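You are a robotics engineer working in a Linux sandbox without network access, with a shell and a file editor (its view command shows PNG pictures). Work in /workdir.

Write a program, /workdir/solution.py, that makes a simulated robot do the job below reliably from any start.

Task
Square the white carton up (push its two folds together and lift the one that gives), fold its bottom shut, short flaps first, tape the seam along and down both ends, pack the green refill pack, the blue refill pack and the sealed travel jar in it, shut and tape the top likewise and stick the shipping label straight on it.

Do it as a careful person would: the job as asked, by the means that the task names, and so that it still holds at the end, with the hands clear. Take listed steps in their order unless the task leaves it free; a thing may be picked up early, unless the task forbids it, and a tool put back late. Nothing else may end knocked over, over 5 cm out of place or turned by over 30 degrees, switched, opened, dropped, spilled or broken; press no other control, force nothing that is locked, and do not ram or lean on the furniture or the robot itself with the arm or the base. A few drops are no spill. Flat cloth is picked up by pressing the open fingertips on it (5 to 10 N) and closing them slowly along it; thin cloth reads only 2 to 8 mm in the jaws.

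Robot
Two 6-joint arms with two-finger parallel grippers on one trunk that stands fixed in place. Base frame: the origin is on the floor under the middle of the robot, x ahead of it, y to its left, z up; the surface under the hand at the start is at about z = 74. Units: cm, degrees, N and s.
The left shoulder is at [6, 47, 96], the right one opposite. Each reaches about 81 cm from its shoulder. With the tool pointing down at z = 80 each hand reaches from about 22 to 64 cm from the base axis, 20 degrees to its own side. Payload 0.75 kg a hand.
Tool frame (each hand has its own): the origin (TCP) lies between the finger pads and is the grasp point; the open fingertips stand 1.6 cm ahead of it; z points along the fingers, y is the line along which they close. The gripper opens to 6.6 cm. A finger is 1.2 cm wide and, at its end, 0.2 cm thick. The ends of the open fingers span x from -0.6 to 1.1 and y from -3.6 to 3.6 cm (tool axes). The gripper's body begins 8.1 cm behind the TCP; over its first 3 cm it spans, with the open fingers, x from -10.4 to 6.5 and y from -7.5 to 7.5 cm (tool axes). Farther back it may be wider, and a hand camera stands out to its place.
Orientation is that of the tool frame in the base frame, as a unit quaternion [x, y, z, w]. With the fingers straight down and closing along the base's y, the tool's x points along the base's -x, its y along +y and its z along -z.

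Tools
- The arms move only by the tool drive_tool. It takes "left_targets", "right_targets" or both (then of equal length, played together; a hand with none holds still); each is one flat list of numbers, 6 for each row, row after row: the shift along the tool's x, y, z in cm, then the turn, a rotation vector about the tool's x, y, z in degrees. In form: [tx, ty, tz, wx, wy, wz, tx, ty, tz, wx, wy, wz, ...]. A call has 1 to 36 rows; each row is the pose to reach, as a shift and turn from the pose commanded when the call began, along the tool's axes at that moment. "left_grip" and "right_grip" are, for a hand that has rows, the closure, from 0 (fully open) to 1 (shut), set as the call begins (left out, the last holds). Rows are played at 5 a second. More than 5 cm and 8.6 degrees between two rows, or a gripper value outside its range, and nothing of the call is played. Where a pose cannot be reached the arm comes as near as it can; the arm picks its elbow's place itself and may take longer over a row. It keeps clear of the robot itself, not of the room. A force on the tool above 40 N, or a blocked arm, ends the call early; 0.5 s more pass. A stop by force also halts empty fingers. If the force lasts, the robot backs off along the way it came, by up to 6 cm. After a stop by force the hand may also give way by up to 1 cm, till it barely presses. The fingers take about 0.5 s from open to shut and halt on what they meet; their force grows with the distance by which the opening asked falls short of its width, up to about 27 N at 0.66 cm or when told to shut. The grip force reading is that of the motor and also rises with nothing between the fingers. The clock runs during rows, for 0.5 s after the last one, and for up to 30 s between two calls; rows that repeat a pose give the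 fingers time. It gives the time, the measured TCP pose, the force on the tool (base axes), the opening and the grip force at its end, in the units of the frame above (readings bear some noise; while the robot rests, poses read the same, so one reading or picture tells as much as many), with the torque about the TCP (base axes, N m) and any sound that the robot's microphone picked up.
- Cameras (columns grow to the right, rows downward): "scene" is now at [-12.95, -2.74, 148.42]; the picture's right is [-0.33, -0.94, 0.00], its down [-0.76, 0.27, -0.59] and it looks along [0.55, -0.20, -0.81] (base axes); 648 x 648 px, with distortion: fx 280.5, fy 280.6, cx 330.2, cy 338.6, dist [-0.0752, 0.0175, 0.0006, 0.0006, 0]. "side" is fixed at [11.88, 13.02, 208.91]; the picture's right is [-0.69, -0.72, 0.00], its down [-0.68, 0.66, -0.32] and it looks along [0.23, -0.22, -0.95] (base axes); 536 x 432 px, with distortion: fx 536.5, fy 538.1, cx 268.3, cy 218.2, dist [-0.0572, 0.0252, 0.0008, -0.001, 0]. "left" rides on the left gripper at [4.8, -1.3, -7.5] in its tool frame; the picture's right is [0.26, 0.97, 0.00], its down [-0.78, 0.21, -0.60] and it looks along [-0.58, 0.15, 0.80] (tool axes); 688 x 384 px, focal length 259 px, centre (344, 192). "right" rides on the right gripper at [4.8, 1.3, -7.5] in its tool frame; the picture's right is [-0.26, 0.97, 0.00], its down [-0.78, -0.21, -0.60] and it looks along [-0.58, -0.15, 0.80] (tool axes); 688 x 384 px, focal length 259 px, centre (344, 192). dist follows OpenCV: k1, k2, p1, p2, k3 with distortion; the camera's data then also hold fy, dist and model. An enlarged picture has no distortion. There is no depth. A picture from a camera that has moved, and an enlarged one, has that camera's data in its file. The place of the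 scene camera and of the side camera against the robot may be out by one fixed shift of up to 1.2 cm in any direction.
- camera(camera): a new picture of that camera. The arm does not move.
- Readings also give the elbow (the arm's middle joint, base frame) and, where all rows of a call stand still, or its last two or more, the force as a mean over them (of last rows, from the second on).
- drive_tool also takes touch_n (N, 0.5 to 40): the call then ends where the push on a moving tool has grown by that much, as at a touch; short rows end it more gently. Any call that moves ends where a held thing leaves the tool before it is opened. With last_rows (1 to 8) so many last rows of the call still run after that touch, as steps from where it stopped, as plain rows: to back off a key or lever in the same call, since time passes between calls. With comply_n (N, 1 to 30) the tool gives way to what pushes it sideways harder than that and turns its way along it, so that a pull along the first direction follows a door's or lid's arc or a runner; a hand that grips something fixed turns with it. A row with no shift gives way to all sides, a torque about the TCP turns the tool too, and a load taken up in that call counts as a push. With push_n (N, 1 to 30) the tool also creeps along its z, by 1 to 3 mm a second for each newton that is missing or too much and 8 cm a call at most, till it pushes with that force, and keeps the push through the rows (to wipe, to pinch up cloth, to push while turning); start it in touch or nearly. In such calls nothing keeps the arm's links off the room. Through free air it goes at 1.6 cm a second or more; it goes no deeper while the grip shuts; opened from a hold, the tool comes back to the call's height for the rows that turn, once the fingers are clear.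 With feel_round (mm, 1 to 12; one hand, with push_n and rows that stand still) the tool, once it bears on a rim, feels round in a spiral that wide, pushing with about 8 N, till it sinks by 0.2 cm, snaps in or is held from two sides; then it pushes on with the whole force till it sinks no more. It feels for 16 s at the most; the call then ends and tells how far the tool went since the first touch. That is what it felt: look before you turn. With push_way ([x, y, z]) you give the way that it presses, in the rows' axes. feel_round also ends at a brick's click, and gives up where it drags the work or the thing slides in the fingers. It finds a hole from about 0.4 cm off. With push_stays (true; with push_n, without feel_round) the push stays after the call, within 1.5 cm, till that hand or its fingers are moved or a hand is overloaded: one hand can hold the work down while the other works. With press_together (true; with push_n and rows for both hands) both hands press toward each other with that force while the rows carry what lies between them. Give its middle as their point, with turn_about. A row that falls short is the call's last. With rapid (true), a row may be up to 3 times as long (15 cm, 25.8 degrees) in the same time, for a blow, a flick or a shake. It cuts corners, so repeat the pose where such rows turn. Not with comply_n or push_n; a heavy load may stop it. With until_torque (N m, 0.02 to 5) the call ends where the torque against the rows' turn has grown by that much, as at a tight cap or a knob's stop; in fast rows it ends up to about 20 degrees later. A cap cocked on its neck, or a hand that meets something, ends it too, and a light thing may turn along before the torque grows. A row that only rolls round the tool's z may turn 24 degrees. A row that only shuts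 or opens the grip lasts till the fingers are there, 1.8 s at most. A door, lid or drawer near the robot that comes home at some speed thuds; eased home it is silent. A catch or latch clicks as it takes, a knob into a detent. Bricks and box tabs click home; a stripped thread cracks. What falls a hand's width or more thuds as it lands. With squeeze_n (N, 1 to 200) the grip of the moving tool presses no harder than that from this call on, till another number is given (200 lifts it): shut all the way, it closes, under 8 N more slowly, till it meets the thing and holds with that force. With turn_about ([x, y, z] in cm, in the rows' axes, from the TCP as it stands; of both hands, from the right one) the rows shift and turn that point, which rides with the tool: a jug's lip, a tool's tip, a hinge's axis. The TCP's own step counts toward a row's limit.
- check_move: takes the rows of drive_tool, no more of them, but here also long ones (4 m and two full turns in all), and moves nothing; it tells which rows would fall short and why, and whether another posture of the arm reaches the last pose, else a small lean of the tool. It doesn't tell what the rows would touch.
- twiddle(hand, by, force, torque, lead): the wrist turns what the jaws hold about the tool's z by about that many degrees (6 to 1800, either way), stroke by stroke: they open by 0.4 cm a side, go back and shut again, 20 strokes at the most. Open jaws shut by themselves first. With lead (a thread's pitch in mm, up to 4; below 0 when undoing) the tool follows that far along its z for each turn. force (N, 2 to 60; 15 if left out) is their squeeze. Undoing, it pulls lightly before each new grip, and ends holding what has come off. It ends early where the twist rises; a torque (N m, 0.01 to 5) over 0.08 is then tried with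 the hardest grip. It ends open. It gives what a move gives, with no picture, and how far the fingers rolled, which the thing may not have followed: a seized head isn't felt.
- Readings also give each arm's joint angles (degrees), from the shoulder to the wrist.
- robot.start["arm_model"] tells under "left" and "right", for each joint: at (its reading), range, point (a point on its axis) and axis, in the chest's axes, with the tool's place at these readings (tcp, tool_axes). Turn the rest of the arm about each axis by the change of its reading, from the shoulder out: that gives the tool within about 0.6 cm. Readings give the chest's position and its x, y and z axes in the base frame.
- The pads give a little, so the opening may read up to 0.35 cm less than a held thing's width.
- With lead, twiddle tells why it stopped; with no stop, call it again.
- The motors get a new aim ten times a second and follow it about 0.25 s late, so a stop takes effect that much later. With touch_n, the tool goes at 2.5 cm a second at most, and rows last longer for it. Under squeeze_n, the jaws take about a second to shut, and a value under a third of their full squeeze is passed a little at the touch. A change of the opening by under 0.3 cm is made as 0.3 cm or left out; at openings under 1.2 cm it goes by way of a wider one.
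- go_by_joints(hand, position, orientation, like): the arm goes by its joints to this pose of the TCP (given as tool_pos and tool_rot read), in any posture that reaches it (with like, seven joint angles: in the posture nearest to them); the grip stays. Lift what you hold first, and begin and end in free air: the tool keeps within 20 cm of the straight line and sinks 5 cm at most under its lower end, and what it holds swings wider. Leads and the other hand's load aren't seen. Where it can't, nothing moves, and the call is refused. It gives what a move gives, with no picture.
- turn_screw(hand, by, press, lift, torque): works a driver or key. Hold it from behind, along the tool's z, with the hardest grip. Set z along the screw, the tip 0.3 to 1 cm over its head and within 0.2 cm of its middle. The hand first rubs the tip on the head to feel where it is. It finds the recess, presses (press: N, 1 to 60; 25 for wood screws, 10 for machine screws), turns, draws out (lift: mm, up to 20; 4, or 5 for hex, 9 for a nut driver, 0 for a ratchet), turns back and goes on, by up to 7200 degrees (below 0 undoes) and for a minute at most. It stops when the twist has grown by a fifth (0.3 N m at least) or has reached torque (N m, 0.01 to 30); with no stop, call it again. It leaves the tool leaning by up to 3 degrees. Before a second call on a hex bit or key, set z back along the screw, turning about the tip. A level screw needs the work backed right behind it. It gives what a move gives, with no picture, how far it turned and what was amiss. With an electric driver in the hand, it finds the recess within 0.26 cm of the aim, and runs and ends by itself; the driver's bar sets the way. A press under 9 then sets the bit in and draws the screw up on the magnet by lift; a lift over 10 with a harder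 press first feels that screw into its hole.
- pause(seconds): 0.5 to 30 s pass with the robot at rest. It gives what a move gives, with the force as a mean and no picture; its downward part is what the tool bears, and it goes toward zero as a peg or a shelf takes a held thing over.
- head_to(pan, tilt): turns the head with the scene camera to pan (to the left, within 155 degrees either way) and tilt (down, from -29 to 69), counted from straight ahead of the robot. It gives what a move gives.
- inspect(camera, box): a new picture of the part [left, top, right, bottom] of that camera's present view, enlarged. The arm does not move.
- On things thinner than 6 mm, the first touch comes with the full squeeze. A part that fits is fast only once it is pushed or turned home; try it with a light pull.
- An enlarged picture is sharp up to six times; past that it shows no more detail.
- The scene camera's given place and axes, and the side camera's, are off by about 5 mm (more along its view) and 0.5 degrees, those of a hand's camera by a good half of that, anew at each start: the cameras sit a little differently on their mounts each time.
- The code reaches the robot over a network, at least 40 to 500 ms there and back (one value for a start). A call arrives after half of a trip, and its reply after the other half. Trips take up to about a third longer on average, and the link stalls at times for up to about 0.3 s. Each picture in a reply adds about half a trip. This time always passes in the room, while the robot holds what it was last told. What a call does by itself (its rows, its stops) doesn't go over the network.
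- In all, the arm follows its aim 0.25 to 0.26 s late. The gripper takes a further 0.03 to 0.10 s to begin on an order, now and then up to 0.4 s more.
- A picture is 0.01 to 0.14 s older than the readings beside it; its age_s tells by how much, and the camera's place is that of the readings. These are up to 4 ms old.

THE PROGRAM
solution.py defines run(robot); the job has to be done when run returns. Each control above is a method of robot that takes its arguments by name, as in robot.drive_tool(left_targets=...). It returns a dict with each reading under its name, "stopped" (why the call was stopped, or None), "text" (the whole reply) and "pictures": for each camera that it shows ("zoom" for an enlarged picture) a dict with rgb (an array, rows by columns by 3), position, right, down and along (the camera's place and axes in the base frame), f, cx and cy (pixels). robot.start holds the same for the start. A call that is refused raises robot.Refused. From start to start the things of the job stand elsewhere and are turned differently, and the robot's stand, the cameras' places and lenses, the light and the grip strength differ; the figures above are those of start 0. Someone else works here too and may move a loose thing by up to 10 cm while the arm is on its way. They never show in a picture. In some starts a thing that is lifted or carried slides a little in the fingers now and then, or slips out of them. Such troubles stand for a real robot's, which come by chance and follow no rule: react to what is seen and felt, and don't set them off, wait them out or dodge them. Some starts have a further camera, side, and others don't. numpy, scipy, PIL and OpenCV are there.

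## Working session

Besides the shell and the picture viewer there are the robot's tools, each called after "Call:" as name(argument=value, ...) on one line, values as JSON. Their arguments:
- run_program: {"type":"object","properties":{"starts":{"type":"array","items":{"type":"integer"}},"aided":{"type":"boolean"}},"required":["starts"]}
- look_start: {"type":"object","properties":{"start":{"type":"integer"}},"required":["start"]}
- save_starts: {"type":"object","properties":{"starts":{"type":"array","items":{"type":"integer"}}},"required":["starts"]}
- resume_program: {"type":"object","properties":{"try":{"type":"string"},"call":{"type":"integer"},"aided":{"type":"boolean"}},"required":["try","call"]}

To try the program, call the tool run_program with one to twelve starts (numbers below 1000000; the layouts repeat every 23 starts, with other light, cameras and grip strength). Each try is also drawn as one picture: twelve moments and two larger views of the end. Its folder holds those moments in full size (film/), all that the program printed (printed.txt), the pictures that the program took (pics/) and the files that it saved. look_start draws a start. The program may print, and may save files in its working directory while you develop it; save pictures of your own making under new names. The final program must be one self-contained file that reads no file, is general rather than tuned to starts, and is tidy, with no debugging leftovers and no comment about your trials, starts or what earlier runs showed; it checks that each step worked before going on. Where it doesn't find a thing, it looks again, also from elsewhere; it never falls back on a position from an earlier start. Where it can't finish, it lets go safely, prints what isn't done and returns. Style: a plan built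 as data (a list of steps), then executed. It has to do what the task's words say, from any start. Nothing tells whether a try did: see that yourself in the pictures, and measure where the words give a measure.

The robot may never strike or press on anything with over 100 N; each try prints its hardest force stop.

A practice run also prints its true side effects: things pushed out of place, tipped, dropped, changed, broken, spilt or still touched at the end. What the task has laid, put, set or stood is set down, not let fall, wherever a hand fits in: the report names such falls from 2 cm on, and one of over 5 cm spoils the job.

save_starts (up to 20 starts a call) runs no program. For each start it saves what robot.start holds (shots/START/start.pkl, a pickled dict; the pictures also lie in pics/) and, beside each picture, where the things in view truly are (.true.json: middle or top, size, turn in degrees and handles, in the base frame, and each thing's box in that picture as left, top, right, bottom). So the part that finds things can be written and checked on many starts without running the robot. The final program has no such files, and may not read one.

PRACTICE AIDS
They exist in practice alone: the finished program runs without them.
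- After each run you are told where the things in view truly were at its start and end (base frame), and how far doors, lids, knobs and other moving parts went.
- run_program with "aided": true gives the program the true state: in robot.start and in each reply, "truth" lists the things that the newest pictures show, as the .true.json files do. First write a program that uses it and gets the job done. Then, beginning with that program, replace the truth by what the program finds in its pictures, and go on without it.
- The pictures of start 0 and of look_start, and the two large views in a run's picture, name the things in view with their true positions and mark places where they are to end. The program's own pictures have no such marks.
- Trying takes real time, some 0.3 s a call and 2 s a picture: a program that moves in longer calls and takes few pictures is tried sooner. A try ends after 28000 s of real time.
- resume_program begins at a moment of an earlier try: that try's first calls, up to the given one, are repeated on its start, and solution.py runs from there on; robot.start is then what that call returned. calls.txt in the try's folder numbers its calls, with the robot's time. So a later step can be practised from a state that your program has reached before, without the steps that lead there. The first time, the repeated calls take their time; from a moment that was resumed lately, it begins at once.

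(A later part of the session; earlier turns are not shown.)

```bash
cd /workdir && sed -n 1,420p src/f_job.py
```

```text
# ---------------------------------------------------------------- the job

class Job(Sight):
    """The steps of the job. `flat` is the frame of the lying carton, in the middle of the wall that it
    lies on; `top` is that of the standing one, in the middle of its upper end. In both, x runs along the
    long walls to the robot's right, y away from the robot and z up."""

    def __init__(self, robot):
        super().__init__(robot)
        self.left, self.right = self.driver.arms
        self.troubles = Trouble, robot.Refused, ValueError

    # ---- choosing places

    def clearance(self, poses, balls, skip=()):
        """The gap between a thing made of balls, at each pose, and the other things."""
        balls = placed(np.asarray(poses), balls)
        return np.min([box_gap(box, balls).min(-1) for box in [PLATFORM, *self.driver.boxes(skip)]], 0)

    def footing(self, poses, points):
        """How far inside the table's front edge these points of a thing stay."""
        return carry(np.asarray(poses), points)[..., 0].min(-1) - self.edge

    def station(self, places, merit, moves, wish, now=None, skip=()):
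        """The place at which the arms have room for all moves, [(arm, ways)], as near as can be to a wish.

        merit(places) is the room that the carton itself has. If the place `now` is nearly as good, it is kept.
        """
        def rated(places, floor):
            rating = merit(places)
            for arm, ways in moves:
                keep = rating > min(rating.max() - 6, floor)
                places, rating = places[keep], rating[keep]
                ways = places[:, None, None] @ np.asarray(ways)
                rating = np.minimum(rating, self.driver.merit(arm, ways, ['carton', *skip]).max(1))
            return places, np.minimum(rating, 2.5)

        places, rating = rated(places, -1)
        away = norm(spot(places) - spot(wish)) + 0.2 * norm(turn_of(inverse(wish) @ places))
        best = np.argmax(rating - 0.04 * away)
        self.margin = rating[best]
        if now is not None and (rated(now[None], -1)[1][0] > min(rating[best] - 0.8, 1.2)
                                or strides(now, places[best], 1.6, 5) < 1):
            return now
        return places[best]

    def grid(self, z, ys, yaws):
        return np.array([level(x, y, z, yaw) for x, y, yaw in product(self.edge + np.arange(4, 21, 1.5), ys, yaws)])

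    def clear_away(self, arm, up=6):
        """Lift a hand off what it touches, and park it."""
        self.driver.nudge(arm, up * Z)
        self.driver.park(arm)

    def press(self, arm, force, toward=0 * Z):
        """Press down, and go on doing so while the other hand works; `toward` is in the carton's axes."""
        self.driver.nudge(arm, self.top[:3, :3] @ toward, step=0.3, rest=8, push_stays=True, **arm.pushing(-Z, force))

    # ---- getting to know the place

    def survey(self):
        driver, calibration = self.driver, self.calibration
        driver.blocks = {'unseen': [(shift(45, -15, 78), vec(40, 70, 6.5)), (shift(78, -20, 87), vec(20, 40, 14))]}
        for arm in driver.arms:
            driver.park(arm, OPEN)
        backdrop = self.eye.look(vec(50, -12, TABLE), 55)
        for arm in driver.arms:
            lags = []
            for pose in calibration.poses(arm, backdrop, 8):
                driver.travel(arm, pose)
                calibration.sight(arm)
                lags.append(arm.joints(arm.read) - arm.joints(arm.sent))
            arm.sag[1:3] = np.mean(lags, 0)[1:3]
            driver.park(arm)
        calibration.solve()
        if len(calibration.sightings) < 16 or np.median(norm(calibration.misses(calibration.errors))) > 0.2:
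            raise Trouble('the fingertips were not seen well enough')
        self.see_all()
        for arm in driver.arms:
            ways = [[tool((x, y, TABLE + z), -Z, Y) for z in (5, -1)]
                    for x in self.edge + np.arange(6, 25, 2) for y in np.arange(-30 + 35 * (arm is self.left), 40, 3)]
            above, below = driver.choose(arm, ways, gap=0)
            driver.travel(arm, above, 0)
            driver.line(arm, shift(-3 * Z) @ above)
            if not driver.line(arm, shift(-1.5 * Z) @ below, step=0.3, touch_n=8):
                if abs(carry(arm.pose, TIP)[2] - TABLE) < 1:
                    calibration.touches.append((arm, arm.read))
            self.clear_away(arm)
        calibration.solve()
        self.see_all()

    # ---- the goods

    def take(self, arm, name, grasp):
        """Pick one of the goods up; tells whether it is in the hand."""
        driver = self.driver
        driver.travel(arm, shift(8 * Z) @ self.goods[name] @ grasp, OPEN)
        if not self.see_item_from(arm, name):
            return False
        pose = self.goods[name] @ grasp
        driver.line(arm, [shift(5 * Z) @ pose, shift(2.2 * Z) @ pose], step=1.5)
        driver.settle(arm, shift(2.2 * Z) @ pose)
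        driver.nudge(arm, -2.4 * Z, step=1)
        if abs(driver.grip(arm, 0) - 2 * GOODS[name][1] + 0.15) < 0.5:
            self.hold = inverse(arm.pose) @ self.goods[name]
            if driver.nudge(arm, 4 * Z, step=1):
                del driver.blocks[name]
                arm.thing, arm.load = name, placed(self.hold, box_balls(GOODS[name]))
                return True
        driver.line(arm, shift(4 * Z) @ arm.aim, OPEN, step=1)
        return False

    def let_go(self, arm):
        """Begin to rise while the jaws still hold, as the hand shifts aside when its joints turn round."""
        self.driver.nudge(arm, (1 - spot(arm.lag)[2]) * Z, step=0.5)
        self.driver.grip(arm, OPEN)
        arm.unload()
        self.driver.nudge(arm, 4 * Z, step=1)

    def set_down(self, arm, place):
        """Stand the held one of the goods on the table."""
        driver, goal = self.driver, place @ inverse(self.hold)
        driver.travel(arm, shift(3 * Z) @ goal, upright=True, step=3)
        driver.line(arm, shift(-0.7 * Z) @ goal, step=0.6)
        self.set_item(arm.thing, place)
        self.let_go(arm)
        driver.nudge(arm, 3.5 * Z)

    def move_item(self, arm, name, spots):
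        """Set one of the goods down on the first of these spots that suits the arm."""
        driver, start = self.driver, self.goods[name]
        grasps = holds(name)
        merit = driver.merit(arm, np.stack(np.broadcast_arrays(start @ grasps, spots[:, None] @ grasps), 2), [name])
        merit = np.minimum(merit, self.clearance(spots, box_balls(GOODS[name]), [name])[:, None] - 0.6)
        for k, g in zip(*np.unravel_index(np.argsort(-np.minimum(merit, 2.4).round(), None, 'stable'), merit.shape)):
            if merit[k, g] < 0:
                return False
            if arm.passes(shift(6 * Z) @ start @ grasps[g], shift(6 * Z) @ spots[k] @ grasps[g]):
                break
        if self.take(arm, name, grasps[g]):
            self.set_down(arm, spots[k])
            if self.see_item_from(arm, name):
                return True
        driver.park(arm)
        self.see_item(name)
        return True

    def spots(self, name, xs, ys, yaws):
        return np.array([level(x, y, TABLE + GOODS[name][2], yaw) for y, x, yaw in product(ys, xs, yaws)])

    def aside(self, name, pose):
        """Whether one of the goods leaves room for the carton and the left hand; the tall jar has to stand far back."""
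        x, y, _ = carry(pose, corners(GOODS[name])).min(0)
        return y > np.interp(x - self.edge, (15, 27), (22, 10)) and (name != 'jar' or x > self.edge + 20)

    def stow(self, name):
        """Stand one of the goods at the left."""
        spots = self.spots(name, np.arange(60, self.edge + 5, -1.5), np.arange(min(self.side_edge - 6, 38), 12, -2), (0, 180))
        spots = spots[[self.aside(name, place) for place in spots]]
        handy = self.driver.merit(self.left, (spots[:, None] @ packing_holds(name))[:, :, None], [name]).max(1) > 1
        return self.move_item(self.left, name, np.concatenate([spots[handy], spots[~handy]]))

    def clear_goods(self):
        """Get the goods out of the way of the carton and the left hand."""
        for _ in range(9):
            waiting = [name for name, pose in self.goods.items() if not self.aside(name, pose)]
            waiting.sort(key=lambda name: -self.goods[name][1, 3])
            if not waiting:
                return self.driver.park(self.left)
            if not any(self.stow(name) for name in waiting):
                self.driver.park(self.left)
                xs = np.arange(45, self.edge + 7.5, -2.5)
                self.move_item(self.right, waiting[0], self.spots(waiting[0], xs, (8, 5, 2, -1), range(0, 360, 45)))
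                self.driver.park(self.right)
        raise Trouble('the goods could not be moved out of the way')

    # ---- squaring the carton up

    def squaring_place(self):
        def merit(places):
            return np.minimum(self.clearance(places, tube_balls((2, 45, 90, 115, 135)), ['carton']),
                              self.footing(places, [(-END, -2, 0), (28, -2, 0)]))

        return self.station(self.grid(TABLE, np.arange(-30, -3), [heading(self.flat)]), merit, [
            (self.left, STOP), (self.right, [[at_fold(27.5, 0.8), at_fold(13, 15)]]),
            (self.right, either([astride_fold(a) for a in (30, 90, 135)])), (self.right, either([DRAG])),
            (self.right, LIPS[:, None] @ [shift(0, 0, z) for z in (-6, 0)])], self.flat, self.flat)

    def clear_gun(self):
        """Draw the tape gun to the right if it leaves too little room for the carton."""
        self.see_gun()
        gun, places, margins = self.gun, [shift(-away * Y) @ self.gun for away in (0, 8, 16)], []
        for place in places:
            self.set_gun(place)
            self.squaring_place()
            margins.append(min(self.margin, 0.4) - 0.15 * len(margins))
            if self.margin > 0.3:
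                break
        self.set_gun(gun)
        self.drag_gun(places[np.argmax(margins)])

    def drag_flat(self):
        """Draw the flat carton to where both hands reach its folds."""
        driver, arm = self.driver, self.right
        for _ in range(5):
            self.see_lying()
            start, goal = self.flat, self.squaring_place()
            if goal is start:
                return
            if self.left.pose[2, 3] < TABLE + 10:
                self.clear_away(self.left)
            vias = between(start, goal, 0.5), shift((spot(goal) - spot(start)) * X) @ start
            ways = [[between(a, b, s) for a, b in ((start, via), (via, goal)) for s in np.linspace(0, 1, 5)] for via in vias]
            way = np.array(max(ways, key=lambda way: min(2, self.clearance(way[2:], tube_balls([2]), ['carton']).min())))
            way = driver.choose(arm, either(way @ DRAG), ['carton'])
            driver.travel(arm, shift(5 * Z) @ way[0], OPEN)
            if not self.see_lying():
                driver.line(arm, way[0], step=0.8)
                driver.line(arm, way, step=1, push_n=7)
                driver.settle(arm, way[-1], 0.5, X + Y, push_n=7)
                driver.nudge(arm, 8 * Z)
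                self.flat = goal
        raise Trouble('the flat carton could not be drawn into reach')

    def feel_table(self, arm, pose):
        """Touch the table at this pose; tells by how much the hand stands higher than it should there."""
        self.driver.line(arm, shift(1.2 * Z) @ pose, step=1.5)
        self.driver.line(arm, shift(-1.4 * Z) @ pose, step=0.3, touch_n=7)
        return np.clip(arm.pose[2, 3] - pose[2, 3], -0.5, 0.5)

    def open_folds(self, height):
        """Push the two folds together and lift the right one, which the fingertips meet at this height."""
        driver, left, right = self.driver, self.left, self.right
        _, stop, back = driver.choose(left, self.flat @ STOP, ['carton'], 0)
        driver.travel(left, back, 0)
        driver.travel(right, self.flat @ at_fold(28, 4), 0)
        if self.see_lying((6, 6, 15)):
            return
        self.feel_table(left, stop)
        for way in 0 * X, 2.6 * self.flat[:3, 0]:
            driver.nudge(left, way, step=0.3, rest=4, push_stays=True, **left.pushing(-Z, 5))
        flat = self.flat @ shift(0, 0, self.feel_table(right, self.flat @ at_fold(27.5, 0.6)))
        driver.settle(right, flat @ at_fold(27.2, height), 0.1, Z)
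        flat = shift(spot(right.lag) * Z) @ flat
        way = flat @ [at_fold(x, z) for x, z in ((27, height), (23.5, height), (22.5, 4.5), (22, 6), (21, 10))]
        driver.line(right, way[1:], step=0.5)
        if norm(carry(right.pose, TIP) - carry(left.pose, TIP)) < 36.6:
            arc = flat @ [at_fold(9.3 + 15 * cos(a), 15 * sin(a)) for a in (40, 55, 70, 82)]
            driver.line(right, arc, step=0.8, touch_n=22)
            driver.line(right, [*arc[-2::-1], flat @ at_fold(26, 8), flat @ at_fold(30, 9)], step=1.5)
            self.shear = 25
        else:
            driver.line(right, [way[2], flat @ at_fold(25, 2), flat @ at_fold(28.5, 2)], step=0.8)
        self.see_lying((4, 4, 10), 24)

    def bend_over(self):
        """Push the walls on as far as they go, pressing down on them to keep the carton from sliding."""
        driver, left, right = self.driver, self.left, self.right
        flat, first = self.flat, self.shear
        keys = flat @ [astride_fold(a) for a in (first, 90, 135)]
        roll = inverse(keys[0]) @ driver.choose(right, either(keys), ['carton'])[0]

        def arc(angles, above):
            return flat @ shift(-1.2, 0, above) @ [astride_fold(a) for a in angles] @ roll

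        driver.travel(right, flat @ shift(2.5, 0, 4.5) @ astride_fold(first) @ roll, OPEN)
        driver.line(right, flat @ shift(1.5, 0, 0.3) @ astride_fold(first) @ roll, step=1)
        driver.line(right, arc(np.linspace(first, max(first, 100), 7), 0.3), step=0.8)
        driver.line(right, right.aim, rest=6, push_stays=True, **right.pushing(-Z, 10))
        if carry(left.pose, TIP)[2] < TABLE + 3:
            driver.line(left, shift(3 * Z - 5 * flat[:3, 0]) @ left.aim)
            driver.park(left)
        way = arc(np.linspace(max(first, 100), 135, 5), 0)
        driver.line(right, shift(spot(right.aim) - spot(way[0])) @ way[1:], step=0.6, rest=8, **right.pushing(-Z, 10))
        driver.line(right, [*arc((125, 110, 95), 1.5), *arc([85], 7)], step=1)
        self.shear = 85
        self.see_lying((6, 6, 25), 50)

    def square_up(self):
        """Open the flat carton, and bend its walls so far past the square that they spring back to it."""
        for height in (0.8, 0.95, 0.65, 0.8, 1.05, 0.7, 0.8, 0.9):
            if self.shear < 15:
                self.drag_flat()
                self.open_folds(height)
            if self.shear >= 15:
                self.bend_over()
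            if self.shear > 76:
                return
        raise Trouble('the carton does not stay square')

    def stand_up(self):
        """Take the upper bottom flap and stand the carton on its top flaps."""
        driver, arm = self.driver, self.right
        self.see_lying()
        middle = self.flat @ shift(SIDE * cos(self.shear), 0, SIDE + CARD / 2)
        lips, hanging = (shift(SIDE * cos(self.shear), 0, -SIDE - CARD / 2) @ way[:, None] for way in (LIPS, HANGING_LIPS))
        upright = shift(-WALL * Z) @ spin(X, -90)
        handy = np.argsort(-np.minimum(driver.merit(arm, middle @ lips, ['carton']), 1), kind='stable')[:6]
        goal = self.closing_place(ON_FLAPS, [(arm, [shift(z * Z) @ upright for z in (0, 7)] @ hanging[handy])])
        end = goal @ upright
        keys = [middle, shift(12 * Z) @ middle, shift(10 * Z) @ between(middle, end, 0.5)]
        before, *way = driver.choose(arm, np.hstack([middle @ lips @ shift(0, 0, -6), keys @ lips, shift(6 * Z) @ end @ hanging]), ['carton'])
        driver.travel(arm, before, 5.5)
        if self.see_lying():
            raise Trouble('the carton has moved')
        driver.line(arm, way[0], step=1.5)
        driver.grip(arm, 0)
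        del driver.blocks['carton']
        driver.line(arm, way[1:], step=1.5, turn=5, rest=3)
        self.flaps, self.shear = np.zeros(4), 85
        self.set_standing(goal)
        driver.nudge(arm, -6 * Z, step=0.7)
        driver.grip(arm, 4.5)
        driver.line(arm, arm.aim @ shift(0, 0, -7))
        self.see_standing()
        if self.quality < 0.4:
            self.tell_stance()
        if not self.stands:
            raise Trouble('the carton does not stand')

    # ---- folding an end shut

    def standing_room(self, places):
        footing = self.footing(places, corners((END, SIDE, 0)))
        return np.minimum(self.clearance(places, box_balls((END, SIDE, 13.6), (0, 0, -6)), ['carton']) - 1,
                          1 + np.maximum(footing, 0.35 * footing))

    def standing_place(self, z, moves, y, now=None, skip=()):
        places = self.grid(z, np.arange(-22, 7, 1.5), range(-120, -59, 5))
        return self.station(places, self.standing_room, moves, level(self.edge + 11, y, z, -90), now, skip)

    def closing_place(self, z, moves=(), now=None):
        taping = [[gun_at(*key) @ gun_hold(PITCH) for key in TAPING]]
        return self.standing_place(z, [
            (self.left, SEAM[:, [0, -1]]), (self.right, taping),
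            (self.left, NEAR_FLAP[:, [0, -1]]),
            (self.left, short_flap(-1)[:, [0, -1]]), (self.right, short_flap(1)[:, [0, -1]]),
            (self.right, far_flap(self.spread)[:, [0, -1]]), (self.left, LEFT_STOP[:, [0, -1]]), *moves], -13, now, ['gun'])

    def fold_short_flaps(self):
        """Fold each against the other hand and pinch it to its wall; so held, the carton is set right."""
        driver, left, right = self.driver, self.left, self.right
        goal = self.closing_place(self.top[2, 3])
        for _ in range(5):
            ways = {}
            for arm, flare in zip(driver.arms, FLAP * np.maximum(-sin(self.flaps), 0)):
                own = short_flap(-arm.side, flare)
                ways[arm] = driver.choose(arm, np.hstack([self.top @ own, goal @ own[:, [-1, -2, 0]]]), ['carton'])
                driver.travel(arm, ways[arm][0], OPEN)
            if self.see_standing(give=(12, 12, 0, 0)):
                continue
            driver.line(left, [ways[left][1], self.top @ shift(1.7, 0, -4) @ inverse(self.top) @ ways[left][1]], step=1.2)
            for arm in right, left:
                driver.line(arm, ways[arm][1:7], step=0.9)
                driver.line(arm, ways[arm][7], 0.3, step=0.9, rest=5)
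            driver.lines({arm: shift(0.8 * Z) @ way[7:9] for arm, way in ways.items()}, step=1, turn=3)
            driver.lines({arm: arm.lag @ way[8] for arm, way in ways.items()}, step=1, rest=3)
            driver.lines({arm: [way[9], shift(13 * Z) @ way[9]] for arm, way in ways.items()},
                         dict.fromkeys(ways, OPEN), step=1.5)
            self.flaps[:2], self.shear, self.top = 100, 90, goal
            self.see_standing((8, 8, 25), (105, 105, 15, 0))
            if self.flaps[:2].min() > 89:
                return
        raise Trouble('the short flaps do not stay shut')

    def slanted_way(self, ways):
        """The flattest of the left hand's ways that keeps its camera off the robot's platform."""
        return self.driver.choose(self.left, self.top @ ways, ['carton'], 0, 1.5)

    def fold_long_flaps(self):
        """Fold each against the other hand; the right one holds the far flap down."""
        driver, left, right = self.driver, self.left, self.right
        far = driver.choose(right, self.top @ far_flap(self.spread), ['carton'])
        driver.travel(left, self.top @ NEAR_FLAP[0, 0], 0)
        driver.travel(right, far[0], OPEN)
        stop = self.top @ NEAR_STOP[[0] * (len(far) - 6) + [0, 1, 2, 3, 4]]
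        driver.lines({left: stop, right: far[1:]}, step=0.9)
        self.press(right, 12, -0.6 * Y)
        driver.line(left, self.top @ NEAR_FLAP[0, 0])
        self.flaps[3] = 88
        self.see_standing((4, 4, 15), (0, 0, 20, 60))
        for _ in range(3):
            near, seam = self.slanted_way(NEAR_FLAP), self.slanted_way(SEAM)
            driver.line(left, near[:2])
            driver.line(left, near[2:], step=0.4)
            driver.line(left, [near[3], seam[0]], step=1.5)
            self.flaps[2] = 35
            self.see_standing((4, 4, 15), (0, 0, 40, 0))
            if self.flaps[2] > 25:
                return
            driver.line(left, [shift(6 * Z) @ near[2], shift(5 * Z) @ near[0]])
        raise Trouble('the near flap does not fold')

    def shut_long_flaps(self):
        """Fold them unless tape holds them already; then the left hand lies across the seam and holds both."""
        driver, left, right = self.driver, self.left, self.right
        for _ in range(3):
            goal = self.closing_place(self.top[2, 3], now=self.top)
            if goal is self.top:
                break
            self.slide_carton(goal, lambda: self.see_standing(give=(0, 0, 0, 0)))
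        if self.flaps[2:].min() < 80:
            self.fold_long_flaps()
        else:
            driver.travel(left, self.slanted_way(SEAM)[0], 0)
        seam = self.slanted_way(SEAM)
        driver.line(left, seam[0])
        driver.settle(left, seam[0], 0.3)
        driver.line(left, left.lag @ seam[1:], step=0.8)
        self.press(left, 16)
        driver.nudge(right, 10 * Z + 3 * self.top[:3, 0])
        self.flaps[2] = 88
        self.set_standing(self.top)
        driver.park(right)
        self.see_standing((3, 3, 10), (0, 0, 0, 0))
        _, across, height = carry(inverse(self.top) @ left.pose, TIP)
        if across < 0.7 or abs(height - 0.5) > 1:
            raise Trouble('the long flaps are not shut')

    # ---- taping
```

```bash
cd /workdir && sed -n 421,900p src/f_job.py
```

```text
    def grip_gun(self):
        driver, arm = self.driver, self.right
        grips = np.array([gun_hold(tilt - 90) for tilt in (10, 25, 0, 35, -15, -30)])
        for _ in range(5):
            self.see_gun()
            grip = inverse(self.gun) @ driver.choose(arm, np.stack([shift(z * Z) @ self.gun @ grips for z in (0, 9)], 1), ['gun'])[0]
            driver.travel(arm, shift(9 * Z) @ self.gun @ grip, 5)
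            if self.see_gun_from(arm):
                driver.line(arm, [shift(z * Z) @ self.gun @ grip for z in (6, 3.5)], step=1.5)
                driver.settle(arm, shift(3.5 * Z) @ self.gun @ grip)
                driver.nudge(arm, -2.6 * Z, step=1)
                if abs(driver.grip(arm, 0) - 2.2) < 0.5:
                    return
                driver.line(arm, shift(7 * Z) @ arm.aim, 5)
            driver.park(arm)
        raise Trouble('the tape gun could not be gripped')

    def release_gun(self, place):
        """Let go of the gun, which should lie at this place, and look at it."""
        self.driver.grip(self.right, 5.5)
        self.right.unload()
        self.set_gun(place)
        self.clear_away(self.right, 9)
        self.see_gun()

    def drag_gun(self, place):
        """Draw the lying gun to this place by its handle, unless it lies there."""
        for tries_left in 2, 1, 0:
            if strides(place, self.gun, 3, 15) < 1:
                return
            if tries_left:
                self.grip_gun()
                self.driver.line(self.right, shift(0.5 * Z) @ place @ inverse(self.gun) @ self.right.aim, step=1, turn=3, rest=3)
                self.release_gun(place)
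        raise Trouble('the tape gun does not get to its place')

    def airing_place(self):
        """Where the gun can hang, nose down, while the hand swings about its handle."""
        places = np.array([level(x, y, z, yaw) @ spin(Y, 90) @ shift(-GUN_GRIP)
                           for x, y, z, yaw in product(range(30, 55, 4), range(-62, -9, 4), (106, 110, 115), (0, -20, 20))])
        merit = self.driver.merit(self.right, places[:, None] @ [gun_hold(pitch) for pitch in (-5, 20, 45, 68)], ['gun'])
        merit = np.minimum(merit, self.clearance(places, GUN_BALLS, ['gun']) - 5)
        return places[np.argmax(np.minimum(merit, 3) - 0.02 * norm(spot(places) - spot(self.gun)))]

    def take_gun(self):
        """Lift the gun till it hangs, and swing the hand on round to the side of its steel plate."""
        driver, arm = self.driver, self.right
        self.grip_gun()
        del driver.blocks['gun']
        place, swing, arm.thing = self.airing_place(), PITCH + 28, 'gun'
        start, end = arm.aim, place @ gun_hold(20)
        self.set_hold(inverse(end) @ place)
        driver.line(arm, [shift(9 * Z) @ start, shift(0, 0, 103 - between(start, end, 0.5)[2, 3]) @ between(start, end, 0.5), end], step=1.5, turn=4)
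        for tries_left in 2, 1, 0:
            driver.line(arm, [place @ gun_hold(pitch) for pitch in (35, swing)], turn=4, rest=3)
            driver.line(arm, place @ gun_hold(PITCH), turn=4, rest=3)
            self.set_hold(inverse(shift(-1, 0, 0.5) @ gun_hold(PITCH)))
            driver.travel(arm, self.gun_way((19, 4, 35))[0], upright=True, step=3, turn=5)
            driver.line(arm, arm.aim, rest=2)
            self.see_held_gun(1.5)
            swing += PITCH - self.pitch
            if self.pitch > PITCH - 8 or not tries_left or arm.ease(place @ gun_hold(swing)) < -1:
                return
            driver.travel(arm, place @ gun_hold(PITCH), upright=True, step=3, turn=5)

    @property
    def pitch(self):
        """The angle between the fingers and the held gun's handle."""
        return atan(self.hold[2, 2], self.hold[2, 0])

    def gun_way(self, *keys):
        """The hand's poses for these places and leans of the gun."""
        return self.top @ [gun_at(*key) for key in keys] @ inverse(self.hold)

    def gun_miss(self, key):
        """How far the roller is from where it should be, in the carton's axes."""
        return vec(key[0], 0, key[1]) - spot(inverse(self.top) @ self.right.pose @ self.hold)

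    def lead_gun(self, keys, free, **options):
        """Lead the roller through these keys, making up for the arm's lag along the `free` axes."""
        for key in keys:
            self.driver.line(self.right, shift(self.top[:3, :3] @ self.trim) @ self.gun_way(key), **{'step': 0.7, 'turn': 3, **options})
            self.trim += np.clip(self.gun_miss(key), -1.2, 1.2) * free

    def see_roller(self):
        """Where the roller is, in the carton's axes; the next keys are counted from there."""
        self.see_held_gun(0.4)
        aimed, roller = spot(inverse(self.top) @ [self.right.aim, self.right.pose] @ self.hold)
        self.trim = aimed - roller
        return roller

    def take_drift(self, hold):
        """Go on with this hold, but with the roller as far across the seam as it was last seen."""
        pose, across = self.right.pose, self.top[:3, 1]
        self.set_hold(inverse(pose) @ shift(across * (spot(pose @ self.hold - pose @ hold) @ across)) @ pose @ hold)

    def see_drift(self):
        """Where the roller is while the gun bends in the jaws; only its drift across the seam is made up for."""
        hold, trim = self.hold, self.trim
        roller = self.see_roller()
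        self.take_drift(hold)
        self.trim = trim * (X + Z) + self.trim * Y
        return roller

    def centre_roller(self, key):
        """Bring the roller to this key in free air, right over the seam."""
        for _ in range(4):
            self.lead_gun([key, key], X + Y + Z, step=1, rest=2)
            self.see_roller()
            if norm(self.gun_miss(key) / vec(0.6, 0.35, 0.8)) < 1:
                break
        if norm(self.gun_miss(key)) > 1.4:
            raise Trouble('the roller does not get to its place')
        self.unloaded = self.hold

    def reach_wall(self):
        """Carry the gun over the left hand to the left end wall."""
        way = self.gun_way((14, 15, 38), (-9, 15.5, 40), (-15.5, 9, 35), (-16, 2, 26), (-15, -3, 17))
        self.driver.line(self.right, way, step=2.5, turn=4, rest=3)
        self.see_roller()
        self.lead_gun([(-14.5, -6.5, 14)], X + Y + Z, step=1.5, rest=2)
        self.centre_roller((-13.7, -6.5, 14))

    def tape_left_wall(self):
        """Lean the roller on the wall, as hard as the gun bears in the jaws, and roll up it onto the top."""
        for reach in -7, -6, -5.5:
            self.driver.heard = ''
            self.lead_gun([(x, -6.3, 14 + 1.4 * (-13.5 - x)) for x in np.linspace(-12, reach, 6)], Y)
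            for z, lean in (-5.5, 6), (-4, 9), (-2.5, 13):
                self.see_drift()
                self.lead_gun([(reach, z, lean)], Y + Z, step=0.5)
            if 'rip' in self.driver.heard:
                break
            self.take_drift(self.unloaded)
            self.lead_gun([(-14.5, -3, 14)], Y)
            self.centre_roller((-13.7, -5.8, 14))
        else:
            raise Trouble('the tape does not take on the end wall')
        self.see_drift()
        self.lead_gun([(-7, -1, 17), (-7, 0, 18)], Y + Z, step=0.5)
        for z in 0.8, 1.3, 1.7, 2.1, 2.5:
            self.lead_gun([(-7, z, 18)], Y, step=0.25, rest=3)
            if self.see_drift()[0] > -9.6:
                return
        raise Trouble('the roller does not get onto the carton')

    def roll(self, xs):
        """Press the roller on the top and roll it along the seam."""
        right = self.right
        for x in xs:
            self.trim[2] = spot(right.aim @ self.hold)[2] - self.top[2, 3] - 1.3
            self.lead_gun([(x, 1.3, lean_at(x))], X + Y, rest=2, **right.pushing(-Z, 11))
            if abs(self.gun_miss((x, 1.3))[2]) > 3.5:
                raise Trouble('the roller has left the carton')

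    def lift_roller(self):
        self.driver.nudge(self.right, 3 * Z, step=0.7)
        self.take_drift(self.unloaded)
        self.trim *= Y
        x = spot(inverse(self.top) @ self.right.pose @ self.hold)[0]
        self.lead_gun([(x, 2.8, lean_at(x))], X + Y + Z)

    def tape_top(self):
        """Roll along the seam; where the roller has strayed or the tape has not followed, set it down anew."""
        driver, left, right = self.driver, self.left, self.right
        holding = True
        self.press(right, 11, 0.7 * X)
        for _ in range(13):
            laid, (x, across, _) = self.see_seam(), self.see_roller()
            if laid > 8 and x > 9.6:
                return
            if laid < x - 3.2 or abs(across) > 0.65:
                self.lift_roller()
                start = max(min(laid - 0.5, x), -9.3)
                x = max(start, -8.3)
                self.centre_roller((x, 2.6, lean_at(x)))
                self.lead_gun([(x, 1.2, lean_at(x))], Y, step=0.4)
                self.press(right, 11, 0.9 * X)
                self.see_roller()
                self.roll([start, start + 1, start + 2])
            elif holding:
                self.press(right, 11)
                way = [shift(self.top[:3, :3] @ move) @ left.aim for move in ((1, -1.5, 2.5), (2, -11, 4.5))]
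                holding = not driver.line(left, [*way, self.top @ shift(0, -6, 4) @ NEAR_FLAP[0, 0]], step=1.2)
            else:
                self.roll(np.linspace(x, 10.3 if x > 3 else x + 6, 5)[1:])
        raise Trouble('the tape does not take on the seam')

    def roll_on_wall(self, keys):
        """Press the roller on the right end wall, and lead it through these heights and leans."""
        right = self.right
        for z, lean in keys:
            self.trim[0] = spot(inverse(self.top) @ right.aim @ self.hold)[0] - 13
            self.lead_gun([(13, z, lean)], Y + Z, step=0.5, rest=2, **right.pushing(-self.top[:3, 0], 8))

    def tape_right_wall(self):
        """Roll down the wall against the left hand, and tip the blade onto the tape."""
        driver, left, right = self.driver, self.left, self.right
        stop = driver.choose(left, self.top @ LEFT_STOP, ['carton'])
        driver.travel(left, stop[0], OPEN)
        driver.settle(left, stop[0], 0.3)
        driver.line(left, left.lag @ stop[1:], step=0.8)
        self.press(left, 12, 0.5 * X)
        self.take_drift(self.unloaded)
        self.trim *= Y
        self.lead_gun([(11.3, 1.5, 38), (12.7, 1.7, 45)], Y)
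        self.see_roller()
        self.lead_gun([(14.2, 1.2, 65), (14.5, -1, 85)], X + Y + Z)
        self.see_taped((3, 3, 10))
        self.centre_roller((14.2, -2.6, 85))
        self.lead_gun([(13.3, -2.6, 85), (12.5, -2.6, 85)], Y)
        driver.line(right, right.aim, rest=8, **right.pushing(-self.top[:3, 0], 8))
        for depths in (-2.5, -1.7), (-3, -4.5), (-5.8, -7):
            if self.see_roller()[0] < 11.6:
                raise Trouble('the roller does not bear on the end wall')
            self.roll_on_wall([(z, 85) for z in depths])
        for lean in 70, 55, 47, 42, 37:
            driver.heard = ''
            self.roll_on_wall([(-7, lean)])
            if 'snap' in driver.heard and lean < 55:
                break
        self.trim *= Y + Z
        self.lead_gun([(16, -6.5, 45), (20, -2, 35)], Y)
        driver.line(left, [shift(-1.5 * self.top[:3, 0] + 5 * Z) @ left.aim, shift(4 * Z) @ stop[0]])
        driver.park(left)

    def put_gun_back(self):
        """Set its nose on the table and lay it down, while it turns in the jaws."""
        driver, arm = self.driver, self.right
        self.see_held_gun(0.4)
        hand, home = inverse(self.hold), self.gun_home
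        way = driver.choose(arm, [[home @ spin(Y, rise, (1.4, 0, -GUN_HEIGHT)) @ shift(spot(hand) - GUN_GRIP) @ gun_hold(pitch)
                                   for rise, pitch in zip(np.linspace(66, 0, 7), np.linspace(self.pitch, tilt - 90, 7))]
                                  for tilt in (20, 10, 30)], ['gun'])
        driver.travel(arm, shift(5 * Z) @ way[0], upright=True, step=3, turn=5)
        driver.line(arm, [*way[:-1], shift(0.4 * Z) @ way[-1]], step=1, turn=4, rest=3)
        self.release_gun(home)
        self.drag_gun(home)

    def check_tape(self):
        """Look at the seam from above, and at each end wall with a hand."""
        driver = self.driver
        self.see_taped()
        laid, depths = self.see_seam(), []
        for arm in driver.arms:
            driver.travel(arm, driver.choose(arm, self.top @ wall_view(-arm.side))[0], OPEN)
            depths.append(self.see_wall_tape(arm))
            driver.park(arm)
        if laid < 10 or min(depths) < 3:
            raise Trouble('the tape does not run along the seam and down both ends')

    # ---- packing

    def turn_over(self):
        """Take the carton by its end walls between both hands, and roll it onto its bottom where it can be packed."""
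        driver = self.driver
        if self.top[2, 3] < ON_BOTTOM + 1:
            return self.see_standing()
        goal = self.standing_place(ON_BOTTOM, [
            (self.left, [[packed(name, end, z) @ packing_holds(name)[0] for name, end, z in (
                ('blue pack', -1, 0), ('blue pack', -1, 12), ('jar', 0, 22), ('blue pack', 1, 0))]]),
            (self.left, NEAR_PINCH), (self.right, FLARE[:, [0, -1]]),
            *[(arm, shift(0, 0, ON_FLAPS - ON_BOTTOM) @ end_press(-arm.side, 1)[:, -2:]) for arm in driver.arms]], -3)
        for _ in range(4):
            self.see_taped()
            tops = [between(self.top, shift(0, 0, ON_FLAPS - ON_BOTTOM) @ goal, share) for share in (0, 0, 0, 0.3, 0.7, 1, 1, 1)]
            options = [{arm: tops @ end_press(-arm.side, way) for arm in driver.arms} for way in (1, -1)]
            option = max(options, key=lambda option: min(driver.merit(arm, ways, ['carton'], 4).max() for arm, ways in option.items()))
            ways = {arm: driver.choose(arm, ways, ['carton'], 4) for arm, ways in option.items()}
            for arm, way in ways.items():
                driver.travel(arm, way[0], 4)
                driver.settle(arm, way[0], 0.3)
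            if not self.see_taped():
                break
        driver.lines({arm: way[1] for arm, way in ways.items()}, step=0.8, rest=3)
        driver.lines({arm: way[2:-2] for arm, way in ways.items()}, step=1, turn=5, rest=3)
        hover = goal @ shift(0, 0, 6.4 + 3 - WALL)
        for _ in range(3):
            seen = self.see_carried(hover)
            if self.quality < 0.3 or strides(seen, hover, 1, 4) < 1:
                break
            mends = [hover @ spin(X, share * turn_of(inverse(hover) @ seen)[0]) @ inverse(seen) for share in (0, 0.3, 0.6, 1)]
            mend = max(mends, key=lambda mend: min(0, *(arm.ease(mend @ arm.aim) for arm in ways)))
            driver.lines({arm: mend @ arm.aim for arm in ways}, step=1, turn=4, rest=3)
        driver.lines({arm: shift(-6.4 * Z) @ arm.aim for arm in ways}, step=1, rest=3)
        driver.lines({arm: shift(0.7 * Z) @ arm.aim @ shift(-4.1 * Z) for arm in ways}, step=0.8)
        self.flaps = np.zeros(4)
        self.set_standing(goal)
        for arm in driver.arms:
            self.clear_away(arm)
        self.see_standing(give=(20, 20, 30, 30))

    def spread_flap(self):
        """Bend the far flap outward, to make room for the hand's camera."""
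        driver, left, right = self.driver, self.left, self.right
        for _ in range(5):
            pinch, flare = self.top @ NEAR_PINCH[0], self.top @ FLARE[0]
            driver.travel(left, pinch[0], 5)
            driver.travel(right, flare[0], 0)
            if self.see_standing(give=(0, 0, 0, 0)):
                continue
            driver.line(left, pinch[1], step=1.5)
            driver.grip(left, 0)
            driver.line(right, flare[1:], step=0.8, rest=3)
            driver.line(right, [flare[3], shift(5 * Z) @ flare[2]])
            driver.line(left, [pinch[1], pinch[0]], 5, step=1.2)
            self.flaps[3] = -30
            self.set_standing(self.top)
            for arm in right, left:
                driver.park(arm)
            self.see_standing(give=(0, 0, 20, 35))
            if self.spread:
                return
        raise Trouble('the far flap does not stay spread')

    def pick_for_packing(self, name, end):
        """Pick one of the goods up; tells the hand's pose, in the carton's axes, at which it is to be let go."""
        driver, arm, grasps = self.driver, self.left, packing_holds(name)
        for _ in range(5):
            ways = [[shift(z * Z) @ self.goods[name] @ grasp for z in (0, 8)] + [self.top @ packed(name, end, 12) @ grasps[0]]
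                    for grasp in grasps]
            if driver.merit(arm, ways, [name, 'carton']).max() < 0.3 and self.stow(name):
                continue
            grasp = inverse(self.goods[name]) @ driver.choose(arm, ways, [name, 'carton'])[0]
            if self.take(arm, name, grasp):
                return packed(name, end) @ grasps[0] @ inverse(grasp) @ inverse(self.hold)
            driver.park(arm)
            self.see_item(name)
        raise Trouble(f'the {name} could not be picked up')

    def peek(self):
        """Bring the left hand's camera over the open carton."""
        self.driver.travel(self.left, self.top @ PEEK, OPEN)
        self.see_standing(give=(0, 0, 0, 0))

    def between_packs(self):
        """The x nearest to the carton's middle at which the two packs leave room for the jar."""
        self.peek()
        left, right = (self.see_packed(name, end) for name, end in (('green pack', -1), ('blue pack', 1)))
        return 0.3 if left is None or right is None else np.median([spot(left)[0] + 5.9, 0.3, spot(right)[0] - 5.9])

    def lower(self, place):
        """Lower what the left hand holds onto the carton's floor; where it lands on something, step aside."""
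        driver, arm = self.driver, self.left
        for aside in 0, -0.9, 0.9, -1.8, 1.8:
            goal = self.top @ shift(aside * X) @ place
            for z in 6, 2:
                driver.line(arm, shift(spot(arm.lag) * (X + Y) + z * Z) @ goal, step=1.2)
                driver.settle(arm, shift(z * Z) @ goal, 0.25, X + Y)
            driver.nudge(arm, -3 * Z, step=0.5)
            if spot(arm.pose - goal)[2] < 1.6:
                return goal
            driver.nudge(arm, 6 * Z, step=1)
        raise Trouble(f'the {arm.thing} does not get down into the carton')

    def pack(self, name, end):
        """Set one of the goods down in the carton, at its left (-1) or right (1) end or between the others (0)."""
        driver, arm = self.driver, self.left
        if name not in driver.blocks:
            self.peek()
            if self.see_inside(name):
                return
            driver.park(arm)
            self.see_item(name)
        aside, back = shift(0 if end else self.between_packs(), 0, 0), shift(4 * min(end, 0) * X)
        place = aside @ self.pick_for_packing(name, end)
        for _ in range(4):
            driver.travel(arm, self.top @ shift(22 * Z) @ back @ place, upright=True, step=3)
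            if not self.see_standing(give=(0, 0, 0, 0)):
                break
        driver.line(arm, arm.lag @ shift(17 * Z) @ self.top @ place, step=1.2)
        driver.settle(arm, shift(17 * Z) @ self.top @ place, 0.25, X + Y)
        goal = self.lower(place)
        self.let_go(arm)
        driver.line(arm, shift(14 * Z) @ goal, step=1.5)
        driver.line(arm, self.top @ [shift(19 * Z) @ back @ place, PEEK])
        if self.see_packed(name, end) is None and not self.see_inside(name):
            raise Trouble(f'the {name} is not in the carton')

    # ---- the label

    def labelling_place(self):
        """Chooses how the hand is swung on the label; gives the place at which the carton lets it work so."""
        driver, best = self.driver, None
        places = self.grid(ON_BOTTOM, np.arange(-25, -3, 1.5), range(-110, -44, 5))
        for swing in range(0, 61, 10):
            approach = self.label @ label_approach(swing)
            hand = self.left.balls(approach, 3).reshape(-1, 4)
            reach = driver.merit(self.left, approach[None], ['label', 'feeder', 'carton'], 3)[0]

            def merit(places):
                gaps = [box_gap((place @ shift(0, 0, -WALL), vec(END, SIDE, WALL) + 0.5), hand).min() for place in places]
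                return np.minimum(np.minimum(self.standing_room(places), gaps), reach)

            place = self.station(places, merit, [
                (self.left, [LABEL_SPOT @ label_laying(swing)[[0, -2]]]), (self.right, on_top(1)),
                *[(arm, end_hold(-arm.side)[:, :1]) for arm in driver.arms]],
                self.top, self.top)
            rating = min(self.margin, 1.5) + (place is self.top) - swing / 100
            if best is None or rating > best[0]:
                best = rating, swing, place
            if rating > 1.7:
                break
        self.swing = best[1]
        self.margin = best[0]
        return best[2]

    def slide_carton(self, goal, has_moved):
        """Take the carton by its end walls between both hands, and slide it to a new place."""
        driver = self.driver
        ways = {arm: driver.choose(arm, np.hstack([self.top @ end_hold(-arm.side), goal @ end_hold(-arm.side)[:, ::-1]]), ['carton'], 5)
                for arm in driver.arms}
        for arm, way in ways.items():
            driver.travel(arm, way[0], 5)
            driver.settle(arm, way[0], 0.3)
        if not has_moved():
            driver.lines({arm: arm.lag @ way[1] for arm, way in ways.items()}, step=0.8, rest=3)
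            driver.lines({arm: shift(0.6 * Z + spot(arm.lag) * X) @ way[2] for arm, way in ways.items()}, step=0.8, turn=3, rest=3)
            driver.lines({arm: way[3] for arm, way in ways.items()}, step=1)
            self.set_standing(goal)
        for arm in driver.arms:
            driver.park(arm)
        has_moved()

    def take_label(self):
        """Pinch the end that juts out of the feeder, and peel the label off."""
        driver, arm = self.driver, self.left
        self.see_taped()
        for _ in range(6):
            self.see_label()
            goal = self.labelling_place()
            if goal is not self.top:
                self.slide_carton(goal, self.see_taped)
                continue
            approach = self.label @ label_approach(self.swing)
            driver.travel(arm, approach[0], 3)
            driver.settle(arm, approach[0], 0.15)
            driver.line(arm, arm.lag @ approach[1], step=0.8)
            driver.settle(arm, approach[1], 0.15)
            driver.grip(arm, 0)
            driver.line(arm, self.label @ [label_pinch(self.swing, x, z) for x, z in ((0.3, 2), (0.8, 4), (1.5, 7), (1.5, 14))], step=0.7)
            arm.load = placed(inverse(label_pinch(self.swing, pitch=-12)), box_balls(LABEL))
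            del driver.blocks['label']
            driver.travel(arm, self.top @ LABEL_SPOT @ label_pinch(self.swing, 2, 11), step=2)
            arm.unload()
            if self.locate(self.features(spot(self.label), 12), LABEL_MODEL, self.label, (3, 3, 15))[1] < 0.6:
                return
        raise Trouble('the label could not be taken')

    def lay_label(self):
        """Turn the hanging label straight, and lay it down."""
        driver, arm = self.driver, self.left
        for _ in range(4):
            if not self.see_taped():
                break
            driver.line(arm, self.top @ LABEL_SPOT @ label_pinch(self.swing, 2, 11))
        place, way = self.top @ LABEL_SPOT, label_laying(self.swing)
        driver.settle(arm, place @ way[0], 0.2)
        for _ in range(4):
            hanging = shift(spot(arm.pose - place @ way[0]) * Z) @ self.top @ LABEL_SPOT @ shift(2, 0, 8.5)
            seen = self.see_held_label(hanging)
            if self.quality < 0.3 or strides(seen, hanging, 0.4, 1.2) < 1:
                break
            place = hanging @ inverse(seen) @ shift(spot(arm.pose - place @ way[0]) * (X + Y)) @ place
            driver.line(arm, hanging @ inverse(seen) @ arm.aim, turn=3, rest=3)
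        for pose in place @ way[1:-1]:
            driver.line(arm, shift(spot(arm.lag) * vec(1, 1, 0.6)) @ pose, step=0.5)

    def dab(self, x):
        """Press on the label with both fingertips of the right hand."""
        driver, arm, place = self.driver, self.right, self.top @ LABEL_SPOT
        above, on = driver.choose(arm, either(place @ [dabbing(x, z) for z in (3.5, 0)]), ['carton'], 4)
        driver.travel(arm, above, 4)
        driver.line(arm, shift(spot(arm.lag) * (X + Y)) @ on, step=0.8)
        self.press(arm, 9)

    def press_label(self):
        """Let go of the label while the right hand holds it, and press it on all along."""
        driver, left, right = self.driver, self.left, self.right
```

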